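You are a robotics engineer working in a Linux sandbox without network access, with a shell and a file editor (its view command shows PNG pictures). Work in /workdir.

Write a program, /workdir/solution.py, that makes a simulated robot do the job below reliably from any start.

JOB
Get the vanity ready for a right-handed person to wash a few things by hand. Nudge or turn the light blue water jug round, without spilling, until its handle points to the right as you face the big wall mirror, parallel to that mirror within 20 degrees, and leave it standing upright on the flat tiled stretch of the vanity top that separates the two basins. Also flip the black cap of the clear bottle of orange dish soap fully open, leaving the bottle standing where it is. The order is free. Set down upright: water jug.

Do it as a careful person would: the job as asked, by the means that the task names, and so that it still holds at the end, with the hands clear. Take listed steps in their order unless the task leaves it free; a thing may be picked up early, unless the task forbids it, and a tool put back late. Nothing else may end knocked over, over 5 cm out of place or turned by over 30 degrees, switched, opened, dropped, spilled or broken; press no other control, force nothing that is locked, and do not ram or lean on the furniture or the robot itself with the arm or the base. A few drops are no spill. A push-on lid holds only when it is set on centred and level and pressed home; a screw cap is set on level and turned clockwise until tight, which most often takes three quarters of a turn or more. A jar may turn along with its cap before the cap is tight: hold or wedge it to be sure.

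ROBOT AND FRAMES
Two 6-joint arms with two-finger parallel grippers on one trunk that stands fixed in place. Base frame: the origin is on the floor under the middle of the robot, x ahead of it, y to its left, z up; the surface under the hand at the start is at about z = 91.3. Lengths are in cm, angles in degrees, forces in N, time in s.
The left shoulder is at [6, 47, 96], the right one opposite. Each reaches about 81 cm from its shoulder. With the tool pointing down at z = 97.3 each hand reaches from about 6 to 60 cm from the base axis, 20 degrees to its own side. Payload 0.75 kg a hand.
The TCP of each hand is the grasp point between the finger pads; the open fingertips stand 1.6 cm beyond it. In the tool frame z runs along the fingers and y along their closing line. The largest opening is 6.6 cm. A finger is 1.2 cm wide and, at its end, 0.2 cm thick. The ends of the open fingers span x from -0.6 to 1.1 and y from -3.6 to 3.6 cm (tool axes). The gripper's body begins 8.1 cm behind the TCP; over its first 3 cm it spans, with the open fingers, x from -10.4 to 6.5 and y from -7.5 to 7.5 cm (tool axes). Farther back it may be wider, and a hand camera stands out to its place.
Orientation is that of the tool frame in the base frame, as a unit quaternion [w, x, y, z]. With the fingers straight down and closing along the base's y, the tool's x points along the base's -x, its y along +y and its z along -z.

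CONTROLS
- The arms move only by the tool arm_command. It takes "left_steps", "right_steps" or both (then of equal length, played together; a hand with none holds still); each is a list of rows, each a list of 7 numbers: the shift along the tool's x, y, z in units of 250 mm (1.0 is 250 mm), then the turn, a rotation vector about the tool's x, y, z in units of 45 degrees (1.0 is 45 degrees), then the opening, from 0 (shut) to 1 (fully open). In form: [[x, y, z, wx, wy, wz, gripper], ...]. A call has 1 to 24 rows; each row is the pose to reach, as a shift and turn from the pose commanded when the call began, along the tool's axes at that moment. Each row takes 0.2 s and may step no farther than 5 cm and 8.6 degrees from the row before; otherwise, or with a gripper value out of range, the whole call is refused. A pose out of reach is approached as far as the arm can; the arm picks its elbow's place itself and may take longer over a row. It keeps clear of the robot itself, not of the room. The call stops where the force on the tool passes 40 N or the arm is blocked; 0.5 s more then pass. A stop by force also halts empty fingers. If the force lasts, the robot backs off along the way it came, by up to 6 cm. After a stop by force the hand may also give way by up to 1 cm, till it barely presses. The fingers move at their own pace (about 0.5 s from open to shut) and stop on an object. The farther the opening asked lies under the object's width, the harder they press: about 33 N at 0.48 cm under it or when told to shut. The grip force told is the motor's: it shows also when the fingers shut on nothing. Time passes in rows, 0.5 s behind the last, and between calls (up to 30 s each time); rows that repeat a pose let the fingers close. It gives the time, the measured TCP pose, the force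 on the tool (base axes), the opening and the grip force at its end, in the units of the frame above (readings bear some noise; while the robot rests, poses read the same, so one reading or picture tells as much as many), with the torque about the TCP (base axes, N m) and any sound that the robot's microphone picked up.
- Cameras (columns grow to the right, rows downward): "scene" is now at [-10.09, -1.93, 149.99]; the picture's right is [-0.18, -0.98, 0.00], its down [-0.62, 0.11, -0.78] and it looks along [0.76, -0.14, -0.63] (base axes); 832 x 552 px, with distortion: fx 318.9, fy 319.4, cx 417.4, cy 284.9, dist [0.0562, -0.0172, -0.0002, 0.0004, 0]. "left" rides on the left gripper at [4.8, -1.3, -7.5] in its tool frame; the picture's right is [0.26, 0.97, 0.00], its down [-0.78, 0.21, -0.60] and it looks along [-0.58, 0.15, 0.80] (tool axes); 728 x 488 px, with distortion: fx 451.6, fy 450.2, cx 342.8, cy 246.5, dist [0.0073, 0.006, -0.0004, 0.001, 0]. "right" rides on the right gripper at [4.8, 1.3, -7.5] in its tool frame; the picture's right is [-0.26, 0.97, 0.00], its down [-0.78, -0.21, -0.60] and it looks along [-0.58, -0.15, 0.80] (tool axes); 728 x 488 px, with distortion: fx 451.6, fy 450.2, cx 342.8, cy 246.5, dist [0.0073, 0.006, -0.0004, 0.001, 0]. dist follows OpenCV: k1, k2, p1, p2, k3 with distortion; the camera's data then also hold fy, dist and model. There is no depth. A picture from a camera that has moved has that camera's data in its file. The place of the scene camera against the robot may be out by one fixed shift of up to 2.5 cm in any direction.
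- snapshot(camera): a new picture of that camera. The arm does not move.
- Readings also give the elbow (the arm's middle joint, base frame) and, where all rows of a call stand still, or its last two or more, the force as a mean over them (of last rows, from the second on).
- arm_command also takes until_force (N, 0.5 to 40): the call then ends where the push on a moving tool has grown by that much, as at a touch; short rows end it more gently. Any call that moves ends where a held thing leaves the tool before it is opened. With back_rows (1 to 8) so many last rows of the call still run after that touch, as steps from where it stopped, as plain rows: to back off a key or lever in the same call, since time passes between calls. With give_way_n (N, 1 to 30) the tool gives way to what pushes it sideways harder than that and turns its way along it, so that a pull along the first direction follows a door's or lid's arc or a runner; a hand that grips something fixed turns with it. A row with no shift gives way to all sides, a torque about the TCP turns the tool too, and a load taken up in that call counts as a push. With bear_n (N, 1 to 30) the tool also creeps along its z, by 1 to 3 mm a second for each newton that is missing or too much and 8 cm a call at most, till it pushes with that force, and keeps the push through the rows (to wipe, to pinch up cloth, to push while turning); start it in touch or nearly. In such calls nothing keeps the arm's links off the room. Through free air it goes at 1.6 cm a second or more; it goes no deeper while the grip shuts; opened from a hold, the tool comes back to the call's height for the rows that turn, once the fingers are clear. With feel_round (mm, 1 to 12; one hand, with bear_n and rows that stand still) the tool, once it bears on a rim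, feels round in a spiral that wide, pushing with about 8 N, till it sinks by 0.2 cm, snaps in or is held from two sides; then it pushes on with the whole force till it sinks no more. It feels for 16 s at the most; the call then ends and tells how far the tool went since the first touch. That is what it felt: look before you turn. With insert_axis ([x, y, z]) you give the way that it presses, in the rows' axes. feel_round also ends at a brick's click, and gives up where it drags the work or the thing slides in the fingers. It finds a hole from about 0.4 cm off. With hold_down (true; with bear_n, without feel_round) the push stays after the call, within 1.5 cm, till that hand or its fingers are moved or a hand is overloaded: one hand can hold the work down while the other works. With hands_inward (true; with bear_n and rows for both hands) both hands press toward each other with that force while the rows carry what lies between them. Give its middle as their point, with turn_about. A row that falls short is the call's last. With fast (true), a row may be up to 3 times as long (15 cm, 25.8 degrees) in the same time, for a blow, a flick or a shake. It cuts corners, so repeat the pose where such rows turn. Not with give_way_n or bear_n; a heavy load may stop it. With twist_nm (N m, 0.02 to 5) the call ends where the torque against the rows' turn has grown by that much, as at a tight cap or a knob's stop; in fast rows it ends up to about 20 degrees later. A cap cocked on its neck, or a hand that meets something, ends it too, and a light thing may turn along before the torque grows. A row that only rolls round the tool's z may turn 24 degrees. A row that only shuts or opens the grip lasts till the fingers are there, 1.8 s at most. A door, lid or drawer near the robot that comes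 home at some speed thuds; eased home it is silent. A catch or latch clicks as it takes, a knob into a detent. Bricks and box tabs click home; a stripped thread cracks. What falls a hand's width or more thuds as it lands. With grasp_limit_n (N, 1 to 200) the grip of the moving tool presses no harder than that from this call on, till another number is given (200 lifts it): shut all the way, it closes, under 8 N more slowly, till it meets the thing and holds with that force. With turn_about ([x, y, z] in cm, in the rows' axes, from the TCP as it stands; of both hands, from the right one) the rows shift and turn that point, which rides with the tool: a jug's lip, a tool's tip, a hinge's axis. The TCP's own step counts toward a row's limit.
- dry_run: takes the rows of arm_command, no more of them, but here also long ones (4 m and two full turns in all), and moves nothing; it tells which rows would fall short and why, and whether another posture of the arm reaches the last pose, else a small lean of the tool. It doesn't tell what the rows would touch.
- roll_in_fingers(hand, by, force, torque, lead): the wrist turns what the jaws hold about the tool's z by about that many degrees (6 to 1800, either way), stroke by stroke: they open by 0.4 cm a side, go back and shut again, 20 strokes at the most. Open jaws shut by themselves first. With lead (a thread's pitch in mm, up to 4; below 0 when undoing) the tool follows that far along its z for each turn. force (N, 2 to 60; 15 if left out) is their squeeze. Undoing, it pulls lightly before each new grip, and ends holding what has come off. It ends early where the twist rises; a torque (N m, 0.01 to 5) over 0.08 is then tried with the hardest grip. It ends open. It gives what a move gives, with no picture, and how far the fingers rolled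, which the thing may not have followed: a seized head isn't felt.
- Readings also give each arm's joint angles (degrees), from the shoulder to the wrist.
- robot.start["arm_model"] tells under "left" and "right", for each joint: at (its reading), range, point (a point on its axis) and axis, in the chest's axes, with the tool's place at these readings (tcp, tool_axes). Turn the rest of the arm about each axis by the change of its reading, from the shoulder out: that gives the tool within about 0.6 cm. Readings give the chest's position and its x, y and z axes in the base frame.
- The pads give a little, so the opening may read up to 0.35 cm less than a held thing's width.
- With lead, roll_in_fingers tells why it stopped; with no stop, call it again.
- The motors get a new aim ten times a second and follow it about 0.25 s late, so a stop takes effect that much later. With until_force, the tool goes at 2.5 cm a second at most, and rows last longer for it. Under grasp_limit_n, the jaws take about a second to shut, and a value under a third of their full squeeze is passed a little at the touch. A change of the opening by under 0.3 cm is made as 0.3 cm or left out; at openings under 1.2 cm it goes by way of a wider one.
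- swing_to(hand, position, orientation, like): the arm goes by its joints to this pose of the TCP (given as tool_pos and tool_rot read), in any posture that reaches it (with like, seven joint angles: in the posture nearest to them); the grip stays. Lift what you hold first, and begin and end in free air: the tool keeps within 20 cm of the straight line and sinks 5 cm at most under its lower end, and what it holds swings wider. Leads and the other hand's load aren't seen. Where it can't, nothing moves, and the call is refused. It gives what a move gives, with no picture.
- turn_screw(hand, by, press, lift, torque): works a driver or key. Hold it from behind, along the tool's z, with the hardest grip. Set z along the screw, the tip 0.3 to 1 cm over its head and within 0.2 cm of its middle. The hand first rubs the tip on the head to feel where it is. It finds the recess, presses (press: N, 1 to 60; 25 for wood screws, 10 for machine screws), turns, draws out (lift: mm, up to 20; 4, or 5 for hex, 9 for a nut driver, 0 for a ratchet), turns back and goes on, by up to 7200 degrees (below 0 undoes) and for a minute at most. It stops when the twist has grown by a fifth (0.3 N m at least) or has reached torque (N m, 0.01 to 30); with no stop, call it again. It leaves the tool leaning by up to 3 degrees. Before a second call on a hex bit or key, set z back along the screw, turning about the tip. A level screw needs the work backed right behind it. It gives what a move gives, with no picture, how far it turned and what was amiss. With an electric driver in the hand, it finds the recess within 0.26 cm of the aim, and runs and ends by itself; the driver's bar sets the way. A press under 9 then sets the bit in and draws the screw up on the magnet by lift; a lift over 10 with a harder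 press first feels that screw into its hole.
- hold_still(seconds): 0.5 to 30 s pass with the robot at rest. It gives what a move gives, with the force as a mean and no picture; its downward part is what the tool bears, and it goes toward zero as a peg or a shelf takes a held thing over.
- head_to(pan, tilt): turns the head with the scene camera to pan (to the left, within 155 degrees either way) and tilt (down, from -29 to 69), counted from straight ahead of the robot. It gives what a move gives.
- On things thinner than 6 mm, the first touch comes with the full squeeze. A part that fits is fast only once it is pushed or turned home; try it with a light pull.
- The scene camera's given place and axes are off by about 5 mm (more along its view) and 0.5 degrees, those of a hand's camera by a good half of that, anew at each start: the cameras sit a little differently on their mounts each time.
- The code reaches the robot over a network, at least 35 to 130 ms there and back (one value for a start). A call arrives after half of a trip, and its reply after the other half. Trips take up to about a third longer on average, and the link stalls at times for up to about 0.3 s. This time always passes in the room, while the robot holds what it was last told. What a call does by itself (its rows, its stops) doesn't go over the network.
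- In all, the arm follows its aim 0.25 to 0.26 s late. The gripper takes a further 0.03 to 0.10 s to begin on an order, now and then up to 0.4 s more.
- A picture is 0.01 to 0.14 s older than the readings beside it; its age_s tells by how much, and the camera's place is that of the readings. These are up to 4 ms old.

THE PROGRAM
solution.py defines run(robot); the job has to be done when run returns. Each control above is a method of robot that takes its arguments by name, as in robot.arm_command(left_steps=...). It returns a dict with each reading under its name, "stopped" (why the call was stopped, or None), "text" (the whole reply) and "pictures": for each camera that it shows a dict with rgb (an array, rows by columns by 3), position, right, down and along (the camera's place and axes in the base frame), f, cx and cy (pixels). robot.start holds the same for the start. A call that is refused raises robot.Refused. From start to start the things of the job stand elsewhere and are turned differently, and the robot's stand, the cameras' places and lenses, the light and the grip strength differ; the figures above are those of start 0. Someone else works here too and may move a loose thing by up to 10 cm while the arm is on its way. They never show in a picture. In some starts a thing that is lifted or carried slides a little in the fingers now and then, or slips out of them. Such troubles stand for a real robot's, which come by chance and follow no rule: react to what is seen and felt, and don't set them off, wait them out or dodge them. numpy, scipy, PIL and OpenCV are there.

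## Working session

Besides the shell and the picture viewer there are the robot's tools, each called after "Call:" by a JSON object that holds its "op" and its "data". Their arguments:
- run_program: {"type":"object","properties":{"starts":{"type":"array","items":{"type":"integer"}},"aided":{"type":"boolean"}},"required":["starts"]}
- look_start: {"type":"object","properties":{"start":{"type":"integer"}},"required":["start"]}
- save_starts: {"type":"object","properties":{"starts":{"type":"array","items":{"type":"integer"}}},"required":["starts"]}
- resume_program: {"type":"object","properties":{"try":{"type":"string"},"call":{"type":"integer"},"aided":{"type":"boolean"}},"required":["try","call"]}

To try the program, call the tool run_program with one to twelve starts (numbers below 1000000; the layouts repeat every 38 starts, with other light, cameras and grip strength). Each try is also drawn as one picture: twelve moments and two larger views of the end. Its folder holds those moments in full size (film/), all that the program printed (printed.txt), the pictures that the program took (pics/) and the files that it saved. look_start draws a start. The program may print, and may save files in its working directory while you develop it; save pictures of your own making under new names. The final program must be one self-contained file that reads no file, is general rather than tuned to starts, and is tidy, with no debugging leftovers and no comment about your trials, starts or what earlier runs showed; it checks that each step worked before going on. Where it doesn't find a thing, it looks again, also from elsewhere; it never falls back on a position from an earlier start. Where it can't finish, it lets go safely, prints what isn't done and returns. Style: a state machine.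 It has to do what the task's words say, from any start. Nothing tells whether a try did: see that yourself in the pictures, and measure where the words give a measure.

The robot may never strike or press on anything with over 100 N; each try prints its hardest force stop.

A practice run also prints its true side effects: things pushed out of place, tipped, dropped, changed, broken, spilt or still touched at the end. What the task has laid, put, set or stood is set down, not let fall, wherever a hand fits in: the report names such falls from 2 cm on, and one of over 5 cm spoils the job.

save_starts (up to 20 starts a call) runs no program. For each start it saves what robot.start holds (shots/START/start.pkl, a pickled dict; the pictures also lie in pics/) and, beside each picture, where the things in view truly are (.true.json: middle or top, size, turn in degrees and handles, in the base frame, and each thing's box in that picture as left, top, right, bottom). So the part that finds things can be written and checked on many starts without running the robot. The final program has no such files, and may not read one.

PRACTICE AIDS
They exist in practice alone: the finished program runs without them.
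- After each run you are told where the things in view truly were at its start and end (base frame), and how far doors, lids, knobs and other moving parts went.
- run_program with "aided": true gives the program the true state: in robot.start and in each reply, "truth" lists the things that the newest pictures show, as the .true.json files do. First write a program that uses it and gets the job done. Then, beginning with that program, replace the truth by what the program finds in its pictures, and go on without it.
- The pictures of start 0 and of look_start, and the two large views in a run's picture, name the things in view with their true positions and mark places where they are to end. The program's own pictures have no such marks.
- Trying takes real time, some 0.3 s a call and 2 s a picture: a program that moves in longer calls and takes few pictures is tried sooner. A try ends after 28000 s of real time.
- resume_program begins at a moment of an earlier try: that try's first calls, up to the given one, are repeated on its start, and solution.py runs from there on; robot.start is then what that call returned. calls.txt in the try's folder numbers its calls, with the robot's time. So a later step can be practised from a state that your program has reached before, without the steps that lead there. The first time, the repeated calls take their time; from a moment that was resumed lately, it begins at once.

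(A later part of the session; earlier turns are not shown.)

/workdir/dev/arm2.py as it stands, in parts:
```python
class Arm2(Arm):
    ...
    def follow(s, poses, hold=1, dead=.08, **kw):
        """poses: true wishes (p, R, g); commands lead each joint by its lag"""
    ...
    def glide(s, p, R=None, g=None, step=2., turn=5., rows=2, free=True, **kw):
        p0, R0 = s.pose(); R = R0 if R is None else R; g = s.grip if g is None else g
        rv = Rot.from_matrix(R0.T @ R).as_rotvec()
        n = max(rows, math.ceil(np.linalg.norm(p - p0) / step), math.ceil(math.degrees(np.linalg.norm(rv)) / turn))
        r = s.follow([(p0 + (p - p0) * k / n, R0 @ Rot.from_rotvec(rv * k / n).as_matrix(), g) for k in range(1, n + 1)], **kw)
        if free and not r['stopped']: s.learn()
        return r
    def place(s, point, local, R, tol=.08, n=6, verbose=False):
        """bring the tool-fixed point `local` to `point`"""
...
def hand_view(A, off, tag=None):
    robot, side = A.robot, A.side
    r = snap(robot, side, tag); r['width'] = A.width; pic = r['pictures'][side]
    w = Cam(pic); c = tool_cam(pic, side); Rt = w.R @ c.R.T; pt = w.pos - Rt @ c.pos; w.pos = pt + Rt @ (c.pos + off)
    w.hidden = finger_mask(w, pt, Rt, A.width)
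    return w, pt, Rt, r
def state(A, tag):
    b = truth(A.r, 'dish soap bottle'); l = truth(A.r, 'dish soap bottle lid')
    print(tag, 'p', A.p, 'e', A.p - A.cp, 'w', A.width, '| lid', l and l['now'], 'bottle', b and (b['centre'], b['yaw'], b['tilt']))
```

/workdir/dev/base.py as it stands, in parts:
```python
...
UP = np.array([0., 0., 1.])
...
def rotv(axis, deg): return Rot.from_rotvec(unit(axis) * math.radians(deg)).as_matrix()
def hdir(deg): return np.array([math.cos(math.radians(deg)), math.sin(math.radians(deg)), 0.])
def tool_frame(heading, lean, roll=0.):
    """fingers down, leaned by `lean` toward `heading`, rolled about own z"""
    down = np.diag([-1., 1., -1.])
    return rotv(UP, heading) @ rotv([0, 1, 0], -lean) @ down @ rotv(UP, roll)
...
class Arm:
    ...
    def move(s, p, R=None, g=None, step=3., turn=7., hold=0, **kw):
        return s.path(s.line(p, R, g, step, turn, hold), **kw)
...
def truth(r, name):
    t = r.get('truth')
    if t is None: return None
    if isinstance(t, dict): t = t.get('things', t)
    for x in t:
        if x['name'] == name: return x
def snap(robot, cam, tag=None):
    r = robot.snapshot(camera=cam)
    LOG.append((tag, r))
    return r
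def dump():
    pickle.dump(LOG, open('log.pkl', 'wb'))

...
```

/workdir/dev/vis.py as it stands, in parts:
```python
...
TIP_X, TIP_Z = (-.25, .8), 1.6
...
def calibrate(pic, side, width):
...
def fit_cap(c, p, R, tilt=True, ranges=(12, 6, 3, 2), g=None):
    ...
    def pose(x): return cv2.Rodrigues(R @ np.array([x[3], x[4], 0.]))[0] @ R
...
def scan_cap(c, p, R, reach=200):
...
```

```bash
cd /workdir/dev; cat base.py kin.py vis.py arm2.py e6.py
```

```text
import math, pickle
import numpy as np, cv2
from scipy.spatial.transform import Rotation as Rot

UP = np.array([0., 0., 1.])
def unit(v):
    v = np.asarray(v, float); return v / np.linalg.norm(v)
def q2R(q): return Rot.from_quat([q[1], q[2], q[3], q[0]]).as_matrix()
def R2q(R):
    q = Rot.from_matrix(R).as_quat(); return [float(q[3]), float(q[0]), float(q[1]), float(q[2])]
def rotv(axis, deg): return Rot.from_rotvec(unit(axis) * math.radians(deg)).as_matrix()
def hdir(deg): return np.array([math.cos(math.radians(deg)), math.sin(math.radians(deg)), 0.])
def tool_frame(heading, lean, roll=0.):
    """fingers down, leaned by `lean` toward `heading`, rolled about own z"""
    down = np.diag([-1., 1., -1.])
    return rotv(UP, heading) @ rotv([0, 1, 0], -lean) @ down @ rotv(UP, roll)
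def angle(Ra, Rb): return math.degrees(np.linalg.norm(Rot.from_matrix(Ra.T @ Rb).as_rotvec()))
np.set_printoptions(precision=2, suppress=True, linewidth=200)

LOG = []
class Arm:
    def __init__(s, robot, side, r=None):
        s.robot, s.side = robot, side
        s.read(r or robot.start)
        s.cp, s.cR = s.p.copy(), s.R.copy()
        s.grip = min(1., s.width / 6.6)
    def read(s, r):
        s.r = r
        s.p = np.array(r[s.side + '_tool_pos'], float); s.R = q2R(r[s.side + '_tool_rot'])
        s.width = r[s.side + '_grip_width']; s.force = np.array(r[s.side + '_wrist_force'])
        s.q = np.array(r[s.side + '_joint angles'])
    def path(s, poses, **kw):
        for i in range(0, len(poses), 24):
            rows = []
            for p, R, g in poses[i:i + 24]:
                rows.append([float(x) for x in list(s.cR.T @ (p - s.cp) / 25) + list(np.degrees(Rot.from_matrix(s.cR.T @ R).as_rotvec()) / 45) + [g]])
            r = s.robot.arm_command(**{s.side + '_steps': rows}, **kw)
            s.read(r)
            s.cp, s.cR, s.grip = poses[i:i + 24][-1]
            LOG.append(('move', dict(r, side=s.side, cp=s.cp, cR=s.cR)))
            if r['stopped']:
                print('STOPPED', r['stopped']); s.cp, s.cR = s.p.copy(), s.R.copy(); break
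        return r
    def line(s, p, R=None, g=None, step=3., turn=7., hold=0):
        p = np.asarray(p, float); R = s.cR if R is None else R; g = s.grip if g is None else g
        rv = Rot.from_matrix(s.cR.T @ R).as_rotvec()
        n = max(1, math.ceil(np.linalg.norm(p - s.cp) / step), math.ceil(math.degrees(np.linalg.norm(rv)) / turn))
        ps = [(s.cp + (p - s.cp) * k / n, s.cR @ Rot.from_rotvec(rv * k / n).as_matrix(), g) for k in range(1, n + 1)]
        return ps + [ps[-1]] * hold
    def move(s, p, R=None, g=None, step=3., turn=7., hold=0, **kw):
        return s.path(s.line(p, R, g, step, turn, hold), **kw)
    def show(s, tag=''):
        print(tag, 't', s.r['time_s'], 'p', s.p, 'p-cmd', s.p - s.cp, 'rot err', np.degrees(Rot.from_matrix(s.R @ s.cR.T).as_rotvec()), 'q', s.q, 'F', s.force, 'w', s.width)
def truth(r, name):
    t = r.get('truth')
    if t is None: return None
    if isinstance(t, dict): t = t.get('things', t)
    for x in t:
        if x['name'] == name: return x
def snap(robot, cam, tag=None):
    r = robot.snapshot(camera=cam)
    LOG.append((tag, r))
    return r
def dump():
    pickle.dump(LOG, open('log.pkl', 'wb'))

class Cam:
    def __init__(s, pic):
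        s.rgb = pic['rgb']; s.pos = np.array(pic['position'], float)
        M = np.array([pic['right'], pic['down'], pic['along']], float).T
        U, _, V = np.linalg.svd(M); s.R = U @ V
        s.K = np.array([[pic['f'], 0, pic['cx']], [0, pic.get('fy', pic['f']), pic['cy']], [0, 0, 1.]])
        s.dist = np.array(pic.get('dist', [0] * 5), float)
    def project(s, P):
        Q = (np.asarray(P, float).reshape(-1, 3) - s.pos) @ s.R
        x, y = Q[:, 0] / Q[:, 2], Q[:, 1] / Q[:, 2]
        k1, k2, p1, p2, k3 = s.dist; r2 = x * x + y * y
        k = 1 + r2 * (k1 + r2 * (k2 + r2 * k3))
        xd = x * k + 2 * p1 * x * y + p2 * (r2 + 2 * x * x); yd = y * k + p1 * (r2 + 2 * y * y) + 2 * p2 * x * y
        return np.stack([s.K[0, 0] * xd + s.K[0, 2], s.K[1, 1] * yd + s.K[1, 2]], 1)
    def rays(s, uv):
        n = cv2.undistortPoints(np.asarray(uv, float).reshape(-1, 1, 2), s.K, s.dist).reshape(-1, 2)
        return np.c_[n, np.ones(len(n))] @ s.R.T
    def on_plane(s, uv, z):
        d = s.rays(uv); return s.pos + d * ((z - s.pos[2]) / d[:, 2])[:, None]

class Chain:
    """Kinematics of one arm, from the arm model."""
    def __init__(s, start, side):
        m = start['arm_model'][side]
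        C = np.array(start['chest axes'], float).T; o = np.array(start['chest position'], float)
        s.live = [i for i, a in enumerate(m['axis']) if np.linalg.norm(a) > .5]
        s.q0 = np.array(m['at'], float)[s.live]; s.range = np.array(m['range'], float)[s.live]
        s.point = np.array(m['point'], float)[s.live] @ C.T + o
        s.axis = np.array([unit(C @ m['axis'][i]) for i in s.live])
        s.p0 = C @ m['tcp'] + o
        U, _, V = np.linalg.svd(C @ np.array(m['tool_axes'], float).T); s.R0 = U @ V
        s.shoulder = s.point[1]
    def fk(s, q):
        R, t = np.eye(3), np.zeros(3); ax, pt = [], []
        for a, c, d in zip(s.axis, s.point, np.radians(q - s.q0)):
            ax.append(R @ a); pt.append(R @ c + t)
            S = cv2.Rodrigues(a * d)[0]; t = t + R @ (c - S @ c); R = R @ S
        p = R @ s.p0 + t; ax = np.array(ax)
        J = np.vstack([np.cross(ax, p - np.array(pt)).T * math.pi / 180, ax.T])
        return p, R @ s.R0, J
    def ik(s, p, R, q, n=30):
        q = np.array(q, float); W = np.array([1, 1, 1, .3, .3, .3])
        for _ in range(n):
            p1, R1, J = s.fk(q)
            e = np.r_[p - p1, np.degrees(cv2.Rodrigues(R @ R1.T)[0].ravel())] * W
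            if np.linalg.norm(e) < .005: break
            J = J * W[:, None]
            d = J.T @ np.linalg.solve(J @ J.T + 1e-4 * np.eye(6), e)
            q = np.clip(q + d * min(1, 15 / np.abs(d).max()), s.range[:, 0], s.range[:, 1])
        return q, np.linalg.norm(e)
from scipy import ndimage as ndi
from scipy.optimize import least_squares

def loggray(rgb, sigma=.8):
    return ndi.gaussian_filter(np.log(rgb.astype('float32').mean(2) + 15), sigma)
def sample(g, X):
    return ndi.map_coordinates(g, [X[..., 1], X[..., 0]], order=1, mode='nearest')
def find_edges(g, uv, n, rng):
    """offset along n of the steepest rise, and its height"""
    s = np.arange(-rng - 1, rng + 1.01, .25)
    v = sample(g, uv[:, None] + s[None, :, None] * n[:, None])
    d = (v[:, 8:] - v[:, :-8]); s = s[4:-4]
    k = (d * np.exp(-.5 * (s / (1.5 * rng)) ** 2)).argmax(1); i = np.arange(len(uv))
    h, w = g.shape
    ok = (uv[:, 0] > 2) & (uv[:, 0] < w - 3) & (uv[:, 1] > 2) & (uv[:, 1] < h - 3)
    return s[k], d[i, k] * ok

MOUNT = {'right': (np.array([4.83, 1.28, -7.5]), 1), 'left': (np.array([4.83, -1.28, -7.5]), -1)}
def tool_cam(pic, side, offset=0):
    c = Cam(pic); p, sg = MOUNT[side]
    c.pos = p + offset
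    U, _, V = np.linalg.svd(np.array([[-.256 * sg, .9667, 0], [-.7759, -.2055 * sg, -.5965], [-.5766, -.1527 * sg, .8026]]).T); c.R = U @ V
    return c
TIP_X, TIP_Z = (-.25, .8), 1.6
def finger_edges(width):
    P, T, out = [], [], []
    for sy in (-1, 1):
        a = np.array([TIP_X[0], sy * width / 2, TIP_Z]); b = np.array([TIP_X[1], sy * width / 2, TIP_Z])
        back = np.array([-.368, .104 * sy, -1.])
        for e0, e1, o in ((a + .2 * back, a + 3 * back, [-1, 0, 0]), (a + .15 * (b - a), a + .8 * (b - a), [0, 0, 1])):
            for k in np.linspace(0, 1, 16):
                P.append(e0 + k * (e1 - e0)); T.append(unit(e1 - e0)); out.append(o)
    return np.array(P), np.array(T), np.array(out, float)
def normals(c, P, T, out):
    uv = c.project(P); t = c.project(P + .01 * T) - uv
    n = np.stack([t[:, 1], -t[:, 0]], 1); n /= np.linalg.norm(n, axis=1, keepdims=True)
    return uv, n * np.sign(((c.project(P + .01 * out) - uv) * n).sum(1))[:, None]
def calibrate(pic, side, width):
    c = tool_cam(pic, side); g = loggray(c.rgb)
    P, T, out = finger_edges(width)
    uv, n = normals(c, P, T, out)
    gy, gx = np.gradient(ndi.gaussian_filter(g, 2.)); best = (-1, None)
    grid = np.mgrid[-1:1.01:.06, -1:1.01:.06, -1:1.01:.2].reshape(3, -1).T @ c.R.T
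    X = c.project(P[None] - grid[:, None]).reshape(len(grid), -1, 2)
    sc = np.minimum(sample(gx, X) * n[:, 0] + sample(gy, X) * n[:, 1], .12).mean(1)
    d = grid[sc.argmax()]
    for rng in (5, 3, 2):
        uv = c.project(P - d); s, h = find_edges(g, uv, n, rng); Q = uv + s[:, None] * n; w = np.clip(h / .3, 0, 1)
        f = lambda x: w * ((c.project(P - x) - Q) * n).sum(1)
        d = least_squares(f, d, loss='soft_l1', f_scale=.5).x
    good = ((np.abs(f(d)) < 1.2) & (h > .1)).reshape(4, -1).mean(1)
    return d, good

CAP = dict(rc=1.45, hc=1.76, rl=1.05, hl=.79)
def circle(r, z, n=40):
    a = np.arange(n) * 2 * np.pi / n
    return np.c_[r * np.cos(a), r * np.sin(a), np.full(n, z)]
def cap_parts(d=CAP):
    return [np.vstack([circle(d['rc'], -d['hc']), circle(d['rc'], -.07), circle(d['rc'] - .07, 0)]),
            np.vstack([circle(d['rl'], .05), circle(d['rl'], d['hl'] - .15), circle(d['rl'] - .15, d['hl'])]),
            np.array([[x, y, z] for x in (-1.53, -.8) for y in (-.41, .41) for z in (.44, .68)])]
def outline(c, parts, R, p, gap=3.):
    """silhouette of convex parts: part index, vertex pair, mix, and picture normals"""
    uvs = [c.project(V @ R.T + p) for V in parts]
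    hulls = [cv2.convexHull(u.astype('float32'), returnPoints=False).ravel() for u in uvs]
    rows, N = [], []
    for k, (u, h) in enumerate(zip(uvs, hulls)):
        mid = u.mean(0)
        for i, j in zip(h, np.roll(h, -1)):
            e = u[j] - u[i]; L = np.linalg.norm(e)
            if L < 1e-6: continue
            n = np.array([e[1], -e[0]]) / L; n *= np.sign(n @ (u[i] - mid))
            m = max(1, int(L / gap))
            for t in (np.arange(m) + .5) / m:
                x = u[i] + t * e
                if all(cv2.pointPolygonTest(uvs[o][hulls[o]].astype('float32'), (float(x[0]), float(x[1])), True) < -2 for o in range(len(parts)) if o != k):
                    rows.append((k, i, j, t)); N.append(n)
    return rows, np.array(N)
def rows_points(parts, rows):
    return np.array([parts[k][i] * (1 - t) + parts[k][j] * t for k, i, j, t in rows])
def finger_mask(c, pt, Rt, width):
    M = np.zeros(c.rgb.shape[:2], 'uint8')
    for sy in (-1, 1):
        P = [[x + dx * t, sy * (width / 2 + y + dy * t), TIP_Z - t] for t in (0, 5.) for x, dx in ((TIP_X[0], -.37), (TIP_X[1], .22)) for y, dy in ((0, .05), (.2, .42))]
        cv2.fillConvexPoly(M, cv2.convexHull(c.project(np.array(P) @ Rt.T + pt).round().astype('int32')), 1)
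    return cv2.dilate(M, np.ones((11, 11), 'uint8'))
def fit_cap(c, p, R, tilt=True, ranges=(12, 6, 3, 2), g=None):
    g = loggray(c.rgb) if g is None else g; parts = cap_parts()
    x = np.r_[p, 0, 0]
    def pose(x): return cv2.Rodrigues(R @ np.array([x[3], x[4], 0.]))[0] @ R
    for rng in ranges:
        rows, n = outline(c, parts, pose(x), x[:3]); P = rows_points(parts, rows)
        uv = c.project(P @ pose(x).T + x[:3]); s, h = find_edges(g, uv, n, rng)
        Q = uv + s[:, None] * n; free = (sample(c.hidden, uv) == 0) & (sample(c.hidden, Q) == 0); w = np.clip((h - .08) / .25, 0, 1) * free
        f = lambda x: np.r_[w * ((c.project(P @ pose(x).T + x[:3]) - Q) * n).sum(1), x[3:] * (15 if tilt else 1e4)]
        x = least_squares(f, x, loss='cauchy', f_scale=max(.5, rng / 5)).x
    r = f(x)[:-2]
    return x[:3], pose(x), float(((np.abs(r) < 1.) & (w > .4)).sum() / max(free.sum(), .6 * len(free)))
def scan_cap(c, p, R, reach=200):
    g = loggray(c.rgb, 1.); g = np.where(c.hidden > 0, np.median(g[c.hidden == 0]) - .3, g).astype('float32'); best = (-9, None); parts = cap_parts()
    for k in (.7, .78, .86, .93, 1., 1.08, 1.17, 1.28, 1.4):
        q = c.pos + (p - c.pos) * k; m = c.project(q)[0]
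        us = [c.project(V @ R.T + q) - m for V in parts]; h = int(max(np.abs(u).max() for u in us) * 1.3) + 4
        M = np.zeros((2 * h + 1, 2 * h + 1), 'uint8')
        for u in us: cv2.fillConvexPoly(M, cv2.convexHull((u + h).round().astype('int32')), 1)
        b = max(2, h // 8); E = cv2.getStructuringElement(cv2.MORPH_ELLIPSE, (2 * b + 1,) * 2)
        ring = cv2.dilate(M, E) - M; inner = M - cv2.erode(M, E)
        Kn = ring / ring.sum() - .5 * inner / inner.sum() - .5 * M / M.sum()
        S = cv2.filter2D(g, -1, Kn.astype('float32'), borderType=cv2.BORDER_REPLICATE)
        yy, xx = np.indices(S.shape); S[np.hypot(xx - m[0], yy - m[1]) > reach] = -9
        i, j = np.unravel_index(S.argmax(), S.shape)
        if S[i, j] > best[0]:
            r = c.rays([[j, i]])[0]; best = (S[i, j], c.pos + r * ((q - c.pos) @ c.R[:, 2]))
    return best

class Arm2(Arm):
    def __init__(s, robot, side, start=None):
        Arm.__init__(s, robot, side)
        s.K = Chain(start or robot.start, side)
        s.lag = {1: np.array([-.1, -.3, -.45, -.3, -.1, -.1]), -1: np.array([.1, 1.8, .65, .1, .5, .1])}
        s.qc = s.joints()
    def joints(s): return s.q[s.K.live].astype(float)
    def pose(s): return s.K.fk(s.joints())[:2]
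    def follow(s, poses, hold=1, dead=.08, **kw):
        """poses: true wishes (p, R, g); commands lead each joint by its lag"""
        q_start = s.joints(); q = q_start.copy(); ref = q.copy()
        qc, _ = s.K.ik(s.cp, s.cR, q); out = []; sign = np.zeros(6); run = np.zeros(6)
        for p, R, g in poses:
            q, err = s.K.ik(p, R, q)
            if err > .1: print('IK short', err)
            for j in range(6):
                d = q[j] - ref[j]
                if abs(d) > dead or d * sign[j] > 0:
                    sg = int(np.sign(d)); run[j] = run[j] + abs(d) if sg == sign[j] else abs(d)
                    sign[j] = sg; ref[j] = q[j]; qc[j] = q[j] - s.lag[sg][j]
            out.append(s.K.fk(qc)[:2] + (g,))
        full = []; cp, cR = s.cp, s.cR
        for p, R, g in out:
            n = max(1, math.ceil(np.linalg.norm(p - cp) / 4.8), math.ceil(angle(cR, R) / 8.3)); rv = Rot.from_matrix(cR.T @ R).as_rotvec()
            full += [(cp + (p - cp) * k / n, cR @ Rot.from_rotvec(rv * k / n).as_matrix(), g) for k in range(1, n + 1)]; cp, cR = p, R
        r = s.path(full + [full[-1]] * hold, **kw)
        s.sign, s.moved, s.err = sign, s.joints() - q_start, s.joints() - qc
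        return r
    def learn(s):
        for j in range(6):
            if s.sign[j]:
                sg = int(s.sign[j]); miss = s.err[j] - s.lag[sg][j]
                if s.moved[j] * sg > .15 or miss * sg < 0: s.lag[sg][j] += .5 * np.clip(miss, -1, 1)
    def glide(s, p, R=None, g=None, step=2., turn=5., rows=2, free=True, **kw):
        p0, R0 = s.pose(); R = R0 if R is None else R; g = s.grip if g is None else g
        rv = Rot.from_matrix(R0.T @ R).as_rotvec()
        n = max(rows, math.ceil(np.linalg.norm(p - p0) / step), math.ceil(math.degrees(np.linalg.norm(rv)) / turn))
        r = s.follow([(p0 + (p - p0) * k / n, R0 @ Rot.from_rotvec(rv * k / n).as_matrix(), g) for k in range(1, n + 1)], **kw)
        if free and not r['stopped']: s.learn()
        return r
    def place(s, point, local, R, tol=.08, n=6, verbose=False):
        """bring the tool-fixed point `local` to `point`"""
        for i in range(n):
            p, Rn = s.pose(); e = point - (p + Rn @ local)
            if verbose: print('    place', e, round(angle(Rn, R), 1))
            if np.all(np.abs(e) < tol) and angle(Rn, R) < 3: return True
            Rg = R if angle(Rn, R) > 1.5 else Rn
            s.glide(point - Rg @ local, Rg, step=.7)
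        return False
def hand_view(A, off, tag=None):
    robot, side = A.robot, A.side
    r = snap(robot, side, tag); r['width'] = A.width; pic = r['pictures'][side]
    w = Cam(pic); c = tool_cam(pic, side); Rt = w.R @ c.R.T; pt = w.pos - Rt @ c.pos; w.pos = pt + Rt @ (c.pos + off)
    w.hidden = finger_mask(w, pt, Rt, A.width)
    return w, pt, Rt, r
def state(A, tag):
    b = truth(A.r, 'dish soap bottle'); l = truth(A.r, 'dish soap bottle lid')
    print(tag, 'p', A.p, 'e', A.p - A.cp, 'w', A.width, '| lid', l and l['now'], 'bottle', b and (b['centre'], b['yaw'], b['tilt']))
def run(robot):
    off, good = calibrate(robot.start['pictures']['right'], 'right', 6.6)
    c = np.array(truth(robot.start, 'dish soap bottle')['centre']) + 9.5 * UP
    A = Arm2(robot, 'right'); u = hdir(28); lean = 66; RB = rotv(UP, 28); head = 28 - 48; v = hdir(head)
    R = tool_frame(28, 35)
    A.glide(c - 8 * u + 6 * UP, R, step=3)
    w, pt, Rt, r = hand_view(A, off, 'far')
    sc, c = scan_cap(w, c, RB); c, Rc, q = fit_cap(w, c, RB); print('cap', c, q)
    A.glide(c - 8 * v + 6 * UP, tool_frame(head, lean, -90), step=3, turn=7)
    R = tool_frame(head, lean, 180)
    low = np.array([TIP_X[0], 0, TIP_Z])
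    def goal(c, up): return c + .35 * v + (.1 + up) * UP
    A.glide(goal(c, 3.) - 2 * v - R @ low, R, turn=7); print(A.q)
    for up in (1., 0, 0):
        w, pt, Rt, r = hand_view(A, off, 'near')
        sc, c = scan_cap(w, c, RB, 100); c, Rc, q = fit_cap(w, c, RB); print('cap', c, q, 'low corner', rotv(UP, head).T @ (pt + Rt @ low - c))
        if A.grip > .9: A.move(A.cp, g=.75)
        A.place(goal(c, up), low, R, tol=np.array([.15, .15, .08]) if up == 0 else .3)
    A.move(A.cp, g=0, hold=5); state(A, 'shut'); snap(robot, 'right', 'shut')
    h = c + 1.25 * u + .1 * UP; a = np.cross(UP, u); p0, R0 = A.pose(); pre = 1.5 * UP
    A.glide(p0 - pre, R0, free=False, step=.5); state(A, 'press')
    for th in (3, 6, 9, 12, 15, 18, 22, 26, 30):
        S = rotv(a, th); r = A.follow([(h + S @ (p0 - h) - pre, S @ R0, 0)]); state(A, th)
        if th in (12, 22): snap(robot, 'right', 'turned')
        if r['stopped']: break
    snap(robot, 'right', 'turned')
    A.glide(A.pose()[0] + .1 * UP, free=False); state(A, 'relax')
    A.move(A.cp, g=.8, hold=4); state(A, 'open'); snap(robot, 'right', 'open')
    A.glide(A.p - 3 * v + 3 * UP); state(A, 'back'); snap(robot, 'right', 'back')
    dump()
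```

View /workdir/start0/pics/000_scene.png

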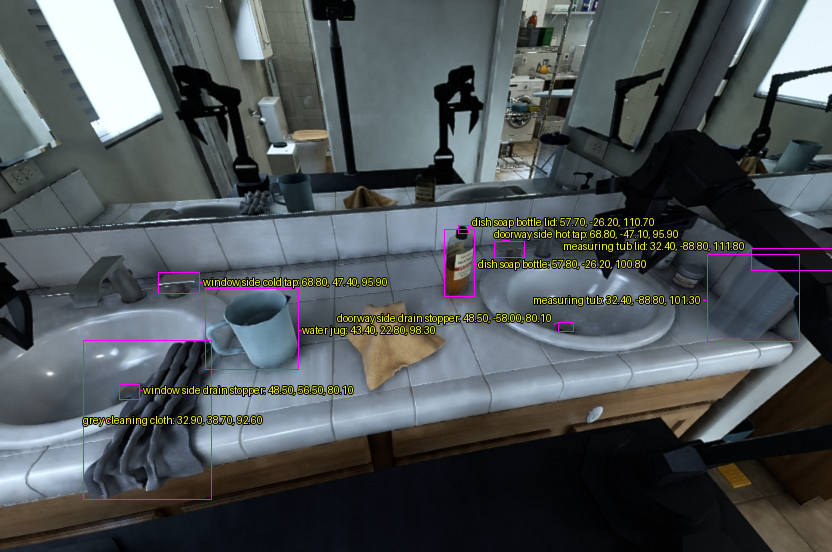

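```bash
cd /workdir; ls runs/010_start0 runs/010_start0/pics; cat runs/010_start0/printed.txt; cat dev/sheet.py; cat shots/0/pics/000_scene.true.json | head -c 3500
```

```text
runs/010_start0:
calls.txt
film
film.png
log.pkl
pics
printed.txt
solution.py

runs/010_start0/pics:
000_left.json
000_left.png
000_right.json
000_right.png
000_scene.json
000_scene.png
002_right.json
002_right.png
006_right.json
006_right.png
010_right.json
010_right.png
012_right.json
012_right.png
014_right.json
014_right.png
021_right.json
021_right.png
026_right.json
026_right.png
029_right.json
029_right.png
033_right.json
033_right.png
035_right.json
035_right.png
cap [ 57.67 -25.88 111.34] 1.0
[  42.1   13.4    0.    77.3  -63.4   64.2 -101.5]
cap [ 57.37 -25.86 110.13] 0.7536231884057971 low corner [-1.38  0.46  4.3 ]
cap [ 57.36 -25.96 110.15] 0.82 low corner [0.35 0.23 1.18]
cap [ 57.35 -25.98 110.1 ] 0.8053097345132744 low corner [0.48 0.07 0.2 ]
shut p [ 56.45 -25.67 111.07] e [-0.07  0.1   0.22] w 1.96 | lid -0.0 bottle ([57.5, -26.1, 100.8], -81.0, 0)
press p [ 56.63 -25.68 111.01] e [0.09 0.06 1.84] w 1.96 | lid -0.0 bottle ([57.5, -26.1, 100.8], -80.0, 1)
3 p [ 56.47 -25.61 111.08] e [-0.12  0.    1.3 ] w 1.96 | lid 0.2 bottle ([57.5, -26.1, 100.8], -81.0, 0)
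6 p [ 56.45 -25.6  111.14] e [-0.24  0.12  1.27] w 1.96 | lid 0.2 bottle ([57.4, -26.1, 100.8], -81.0, 0)
9 p [ 56.56 -25.54 111.22] e [-0.18  0.15  1.26] w 1.96 | lid 0.4 bottle ([57.4, -26.0, 100.8], -82.0, 0)
12 p [ 56.66 -25.51 111.3 ] e [-0.14  0.15  1.25] w 1.96 | lid 0.4 bottle ([57.4, -26.0, 100.8], -82.0, 0)
15 p [ 56.69 -25.48 111.36] e [-0.17  0.14  1.23] w 1.96 | lid 0.5 bottle ([57.4, -26.0, 100.8], -82.0, 0)
18 p [ 56.77 -25.43 111.45] e [-0.15  0.16  1.24] w 1.96 | lid 2.3 bottle ([57.4, -26.0, 100.8], -82.0, 0)
22 p [ 56.86 -25.41 111.61] e [-0.15  0.13  1.3 ] w 1.96 | lid 9.1 bottle ([57.4, -26.0, 100.8], -83.0, 0)
26 p [ 56.98 -25.36 111.72] e [-0.12  0.13  1.32] w 1.96 | lid 14.1 bottle ([57.4, -26.0, 100.8], -83.0, 0)
30 p [ 57.11 -25.35 111.81] e [-0.09  0.08  1.33] w 1.96 | lid 19.3 bottle ([57.3, -26.0, 100.8], -83.0, 0)
relax p [ 57.23 -25.34 111.83] e [-0.16 -0.06  0.73] w 1.96 | lid 18.9 bottle ([57.4, -26.0, 100.8], -84.0, 1)
open p [ 57.23 -25.33 111.86] e [-0.16 -0.05  0.76] w 5.26 | lid 18.8 bottle ([57.3, -26.0, 100.8], -84.0, 0)
back p [ 54.72 -24.16 114.35] e [ 0.71  0.58 -2.36] w 5.26 | lid 18.8 bottle ([57.3, -26.0, 100.8], -84.0, 0)
import sys
from PIL import Image, ImageDraw
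def sheet(files,out,cols=3,w=660,rot=False,crop=None):
    ims=[]
    for f in files:
        im=Image.open(f).convert('RGB')
        if crop: im=im.crop(crop)
        if rot: im=im.rotate(180)
        im=im.resize((w,int(w*im.height/im.width)),Image.LANCZOS)
        ImageDraw.Draw(im).text((4,4),f.split('/')[-1],fill='red'); ims.append(im)
    h=max(i.height for i in ims)
    W=Image.new('RGB',(cols*w,h*((len(ims)+cols-1)//cols)))
    for k,im in enumerate(ims): W.paste(im,((k%cols)*w,(k//cols)*h))
    W.save(out)
if __name__=='__main__':
    import argparse
    p=argparse.ArgumentParser();p.add_argument('f',nargs='+');p.add_argument('-c',type=int,default=3);p.add_argument('-w',type=int,default=500);p.add_argument('-r',action='store_true');p.add_argument('--crop',type=int,nargs=4);p.add_argument('-o',default='/workdir/view/a.png')
    a=p.parse_args();sheet(a.f,a.o,a.c,a.w,a.r,a.crop)
{"time_s": 0.0, "things": [{"name": "water jug", "centre": [43.4, 22.8, 98.3], "size": [15.9, 10.8, 14.1], "yaw": 104.0, "tilt": 0, "foot_top_z": [91.3, 105.4], "box": [205, 288, 298, 369]}, {"name": "dish soap bottle lid", "centre": [57.7, -26.2, 110.7], "handles": [[56.6, -26.9, 110.9]], "moves": "turns", "axis": [-0.47, 0.88, 0.0], "pivot": [58.9, -25.6, 110.4], "now": -0.0, "shut_open": [0.0, 150.0], "box": [458, 225, 468, 233]}, {"name": "grey cleaning cloth", "centre": [32.9, 38.7, 92.6], "corners": [[21.3, 46.4, 87.4], [22.6, 30.2, 87.7], [47.0, 33.9, 93.3], [46.7, 41.8, 89.5]], "top_z": 95.2, "own_corners": [[22.5, 30.3, 86.7], [47.0, 33.9, 93.3], [46.7, 41.8, 89.5], [21.3, 46.4, 87.4]], "lies_open": 0.36, "box": [83, 340, 211, 499]}, {"name": "dish soap bottle", "centre": [57.8, -26.2, 100.8], "size": [7.4, 4.8, 19.0], "yaw": -62.0, "tilt": 0, "foot_top_z": [91.3, 110.3], "box": [444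, 229, 474, 296]}, {"name": "window side drain stopper", "centre": [48.5, 56.5, 80.1], "moves": "slides", "axis": [0.0, 0.0, -1.0], "now": 0.0, "shut_open": [0.0, 0.8], "box": [119, 384, 139, 399]}, {"name": "doorway side drain stopper", "centre": [48.5, -58.0, 80.1], "moves": "slides", "axis": [0.0, 0.0, -1.0], "now": 0.0, "shut_open": [0.0, 0.8], "box": [558, 322, 573, 331]}, {"name": "measuring tub lid", "centre": [32.4, -88.8, 111.8], "size": [12.2, 12.2, 3.5], "yaw": -60.0, "tilt": 0, "foot_top_z": [110.0, 113.5], "box": [751, 248, 832, 270]}, {"name": "doorway side hot tap", "centre": [68.8, -47.1, 95.9], "handles": [[68.8, -43.5, 96.9]], "moves": "turns", "axis": [0.0, 0.0, 1.0], "pivot": [68.8, -48.0, 95.5], "now": 0.0, "shut_open": [0.0, 80.0], "box": [494, 241, 524, 257]}, {"name": "window side cold tap", "centre": [68.8, 47.4, 95.9], "handles": [[68.8, 43.8, 96.9]], "moves": "turns", "axis": [0.0, 0.0, -1.0], "pivot": [68.8, 48.3, 95.5], "now": 0.0, "shut_open": [0.0, 80.0], "box": [158, 272, 199, 293]}, {"name": "measuring tub", "centre": [32.4, -88.8, 101.3], "size": [11.4, 10.8, 20.0], "yaw": -60.0, "tilt": 0, "foot_top_z": [91.3, 111.3], "box": [707, 254, 799, 341]}]}
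```

```bash
cd /workdir; python3 dev/sheet.py -w 500 -c 3 runs/010_start0/pics/0{02,06,12,14,21,26,29,33,35}_right.png
```

```text
(no output)
```

View /workdir/view/a.png

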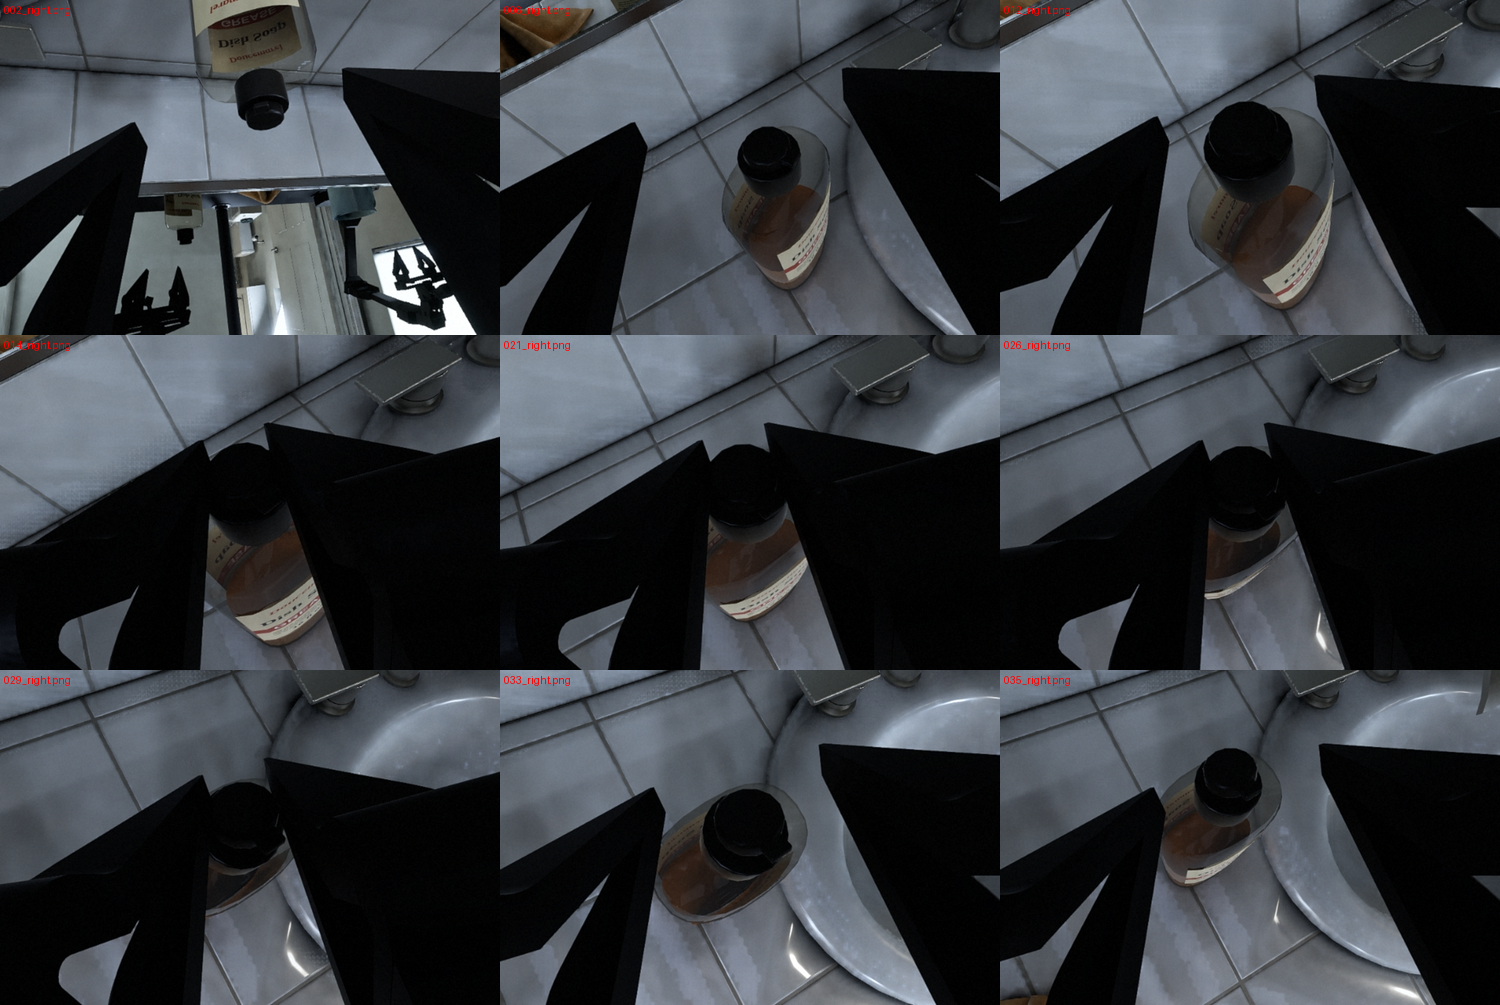

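```bash
cd /workdir/dev; cat > e7.py <<'EOF'
def run(robot):
    off, good = calibrate(robot.start['pictures']['right'], 'right', 6.6)
    c = np.array(truth(robot.start, 'dish soap bottle')['centre']) + 9.5 * UP
    A = Arm2(robot, 'right'); u = hdir(28); lean = 69; RB = rotv(UP, 28); head = 28; v = hdir(head)
    R = tool_frame(28, 35)
    A.glide(c - 8 * u + 6 * UP, R, step=3)
    w, pt, Rt, r = hand_view(A, off, 'far')
    sc, c = scan_cap(w, c, RB); c, Rc, q = fit_cap(w, c, RB); print('cap', c, q)
    A.glide(c - 8 * v + 6 * UP, tool_frame(head, lean, -90), step=3, turn=7)
    R = tool_frame(head, lean, 180)
    low = np.array([TIP_X[0], 0, TIP_Z])
    def goal(c, up): return c + 1.3 * v + (.1 + up) * UP
    A.glide(goal(c, 3.) - 2 * v - R @ low, R, turn=7); print(A.q)
    for up in (1., 0, 0):
        w, pt, Rt, r = hand_view(A, off, 'near')
        sc, c = scan_cap(w, c, RB, 100); c, Rc, q = fit_cap(w, c, RB); print('cap', c, q, 'low corner', rotv(UP, head).T @ (pt + Rt @ low - c))
        if A.grip > .9: A.move(A.cp, g=.75)
        A.place(goal(c, up), low, R, tol=np.array([.15, .15, .08]) if up == 0 else .3)
    A.move(A.cp, g=0, hold=5); state(A, 'shut'); snap(robot, 'right', 'shut')
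    h = c + 1.0 * u; a = np.cross(UP, u); p0, R0 = A.pose(); pre = 1.5 * UP
    A.glide(p0 - pre, R0, free=False, step=.5); state(A, 'press')
    for th in (4, 8, 12, 16, 20, 24, 28, 32, 36):
        S = rotv(a, th); r = A.follow([(h + S @ (p0 - h) - pre, S @ R0, 0)]); state(A, th)
        if th in (12, 24): snap(robot, 'right', 'turned')
        if r['stopped']: break
    snap(robot, 'right', 'turned')
    A.glide(A.pose()[0] + .1 * UP, free=False); state(A, 'relax')
    A.move(A.cp, g=.8, hold=4); state(A, 'open'); snap(robot, 'right', 'open')
    dump()
EOF
cat base.py kin.py vis.py arm2.py e7.py > ../solution.py
```

```text
(no output)
```

Call:
{"op": "run_program", "data": {"starts": [0], "aided": true}}

```text
start 0: the program ran to its end; ended at 85 s after 44 calls; force stops 0; side effects: none; picture: runs/011_start0/film.png
truly, at the start (base frame, cm): water jug middle [43.4, 22.8, 98.3], turned 104.0 degrees; dish soap bottle lid middle [57.7, -26.2, 110.7], turned to -0.0 degrees (shut 0.0, open 150.0); grey cleaning cloth middle [32.9, 38.7, 92.6], its own corners [[22.5, 30.3, 86.7], [47.0, 33.9, 93.3], [46.7, 41.8, 89.5], [21.3, 46.4, 87.4]], 36% lying open; dish soap bottle middle [57.8, -26.2, 100.8], turned -62.0 degrees; window side drain stopper middle [48.5, 56.5, 80.1], slid to 0.0 (shut 0.0, open 0.8); doorway side drain stopper middle [48.5, -58.0, 80.1], slid to 0.0 (shut 0.0, open 0.8); measuring tub lid middle [32.4, -88.8, 111.8], turned -60.0 degrees; doorway side hot tap middle [68.8, -47.1, 95.9], turned to 0.0 degrees (shut 0.0, open 80.0); window side cold tap middle [68.8, 47.4, 95.9], turned to 0.0 degrees (shut 0.0, open 80.0); measuring tub middle [32.4, -88.8, 101.3], turned -60.0 degrees
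truly, at the end (base frame, cm): water jug middle [43.4, 22.8, 98.3], turned 104.0 degrees; vanity top top [52.0, -1.0, 91.3], turned 0.0 degrees; dish soap bottle lid middle [57.3, -26.2, 110.7], turned to -0.0 degrees (shut 0.0, open 150.0); dish soap bottle middle [57.4, -26.1, 100.8], turned -69.0 degrees; grey cleaning cloth middle [32.9, 38.7, 92.6], its own corners [[22.5, 30.3, 86.7], [47.0, 33.9, 93.3], [46.7, 41.8, 89.5], [21.3, 46.4, 87.4]], 36% lying open; doorway side hot tap middle [68.8, -47.1, 95.9], turned to 0.0 degrees (shut 0.0, open 80.0); orange cleaning cloth middle [42.7, -5.1, 94.5], its own corners [[39.4, -18.4, 91.6], [54.2, -6.1, 91.6], [48.4, 3.9, 91.6], [29.4, 0.0, 91.6]], 57% lying open; window side drain stopper middle [48.5, 56.5, 80.1], slid to 0.0 (shut 0.0, open 0.8); window side cold tap middle [68.8, 47.4, 95.9], turned to 0.0 degrees (shut 0.0, open 80.0)
truly, parts that move: dish soap bottle lid turns from 0 (shut) to 150 (open) degrees: -0 at the start, -0 to -0 on the way, -0 at the end; window side drain stopper slides from 0 (shut) to 8 (open) mm: 0 at the start, 0 to 0 on the way, 0 at the end; doorway side drain stopper slides from 0 (shut) to 8 (open) mm: 0 at the start, 0 to 0 on the way, 0 at the end; doorway side hot tap turns from 0 (shut) to 80 (open) degrees: 0 at the start, 0 to 0 on the way, 0 at the end; window side cold tap turns from 0 (shut) to 80 (open) degrees: 0 at the start, 0 to 0 on the way, 0 at the end
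306
IK short 6.803800983613639
IK short 8.144285561281912
IK short 9.484272284069148
IK short 10.824041247954112
IK short 12.16387644854814
IK short 13.50406580883376
IK short 14.844901037978925
IK short 1.3555652062893697
IK short 2.8305932280698456
IK short 4.312020435887443
IK short 5.799711891680391
IK short 7.293494852557223
IK short 8.793157267461805
IK short 10.298446242705705
IK short 11.809066647218785
IK short 13.32468038649459
IK short 14.84490659499343
IK short 1.124952559136034
IK short 2.647173465255936
IK short 4.171406690953294
IK short 5.697044802367114
IK short 7.223465605923391
IK short 8.75003517814518
IK short 10.276111060105341
IK short 11.801045612535917
IK short 13.324189748872733
IK short 14.844897415983217
IK short 1.6799620451525772
IK short 3.136714934480879
IK short 4.595024846320031
IK short 6.054882535882453
IK short 7.516270005278287
IK short 8.979160421957754
IK short 10.443518025546334
IK short 11.90929806992749
IK short 13.376446899884641
IK short 14.844902166443534
shut p [ 57.56 -26.56 112.87] e [ 0.34  0.1  -1.33] w 0.0 | lid -0.0 bottle ([57.7, -25.3, 101.1], -67.0, 6)
IK short 1.0404907021200944
IK short 1.9635872318796654
IK short 2.9721057872284264
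press p [ 57.76 -26.79 112.73] e [ 0.18 -0.24  1.84] w 0.0 | lid -0.0 bottle ([57.8, -25.4, 101.0], -68.0, 5)
4 p [ 57.76 -26.84 112.83] e [-0.01 -0.6   1.27] w 0.0 | lid -0.0 bottle ([57.8, -25.6, 101.0], -67.0, 4)
8 p [ 57.86 -26.66 112.89] e [ 0.   -0.53  1.26] w 0.0 | lid -0.0 bottle ([57.8, -25.6, 101.0], -67.0, 4)
12 p [ 57.87 -26.5  112.9 ] e [-0.08 -0.48  1.22] w 0.0 | lid -0.0 bottle ([57.8, -25.6, 101.0], -68.0, 4)
16 p [ 58.02 -26.31 112.84] e [-0.03 -0.4   1.12] w 0.0 | lid -0.0 bottle ([57.8, -25.5, 101.0], -68.0, 4)
20 p [ 58.13 -26.25 112.85] e [-0.02 -0.45  1.1 ] w 0.0 | lid -0.0 bottle ([57.8, -25.5, 101.0], -68.0, 4)
24 p [ 58.2  -26.08 112.86] e [-0.06 -0.38  1.09] w 0.0 | lid -0.0 bottle ([57.8, -25.5, 101.0], -68.0, 5)
28 p [ 58.32 -25.99 112.84] e [-0.04 -0.39  1.06] w 0.0 | lid -0.0 bottle ([57.8, -25.5, 101.0], -68.0, 5)
32 p [ 58.5  -25.84 112.82] e [ 0.03 -0.33  1.05] w 0.0 | lid -0.0 bottle ([57.9, -25.4, 101.0], -68.0, 5)
36 p [ 58.56 -25.81 112.77] e [-0.02 -0.39  1.01] w 0.0 | lid -0.0 bottle ([57.9, -25.4, 101.0], -68.0, 5)
relax p [ 58.7  -25.72 112.75] e [-0.02 -0.35  0.44] w 0.0 | lid -0.0 bottle ([57.9, -25.4, 101.0], -68.0, 5)
open p [ 58.68 -25.52 112.55] e [-0.04 -0.15  0.24] w 5.32 | lid -0.0 bottle ([57.5, -26.1, 100.8], -69.0, 0)
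```

```bash
cd /workdir; grep -v "IK short" runs/011_start0/printed.txt | head; python3 - <<'EOF'
import pickle, numpy as np
s=pickle.load(open('shots/0/start.pkl','rb'))
print(s['arm_model']['right']['range'])
EOF
```

```text
cap [ 57.69 -25.87 111.33] 1.0
[  19.1   -1.     0.    98.2   29.4   16.4 -174.8]
cap [ 57.66 -26.74 111.26] 0.7916666666666666 low corner [-0.26  0.95  3.13]
cap [ 57.51 -26.55 111.24] 0.9411764705882353 low corner [1.43 0.1  1.08]
cap [ 57.66 -26.38 111.19] 0.918918918918919 low corner [1.16 0.06 0.25]
shut p [ 57.56 -26.56 112.87] e [ 0.34  0.1  -1.33] w 0.0 | lid -0.0 bottle ([57.7, -25.3, 101.1], -67.0, 6)
press p [ 57.76 -26.79 112.73] e [ 0.18 -0.24  1.84] w 0.0 | lid -0.0 bottle ([57.8, -25.4, 101.0], -68.0, 5)
4 p [ 57.76 -26.84 112.83] e [-0.01 -0.6   1.27] w 0.0 | lid -0.0 bottle ([57.8, -25.6, 101.0], -67.0, 4)
8 p [ 57.86 -26.66 112.89] e [ 0.   -0.53  1.26] w 0.0 | lid -0.0 bottle ([57.8, -25.6, 101.0], -67.0, 4)
12 p [ 57.87 -26.5  112.9 ] e [-0.08 -0.48  1.22] w 0.0 | lid -0.0 bottle ([57.8, -25.6, 101.0], -68.0, 4)
[[-175.0, 175.0], [-104.0, 70.0], [0.0, 0.0], [2.0, 178.0], [-175.0, 175.0], [-105.0, 126.0], [-175.0, 175.0]]
```

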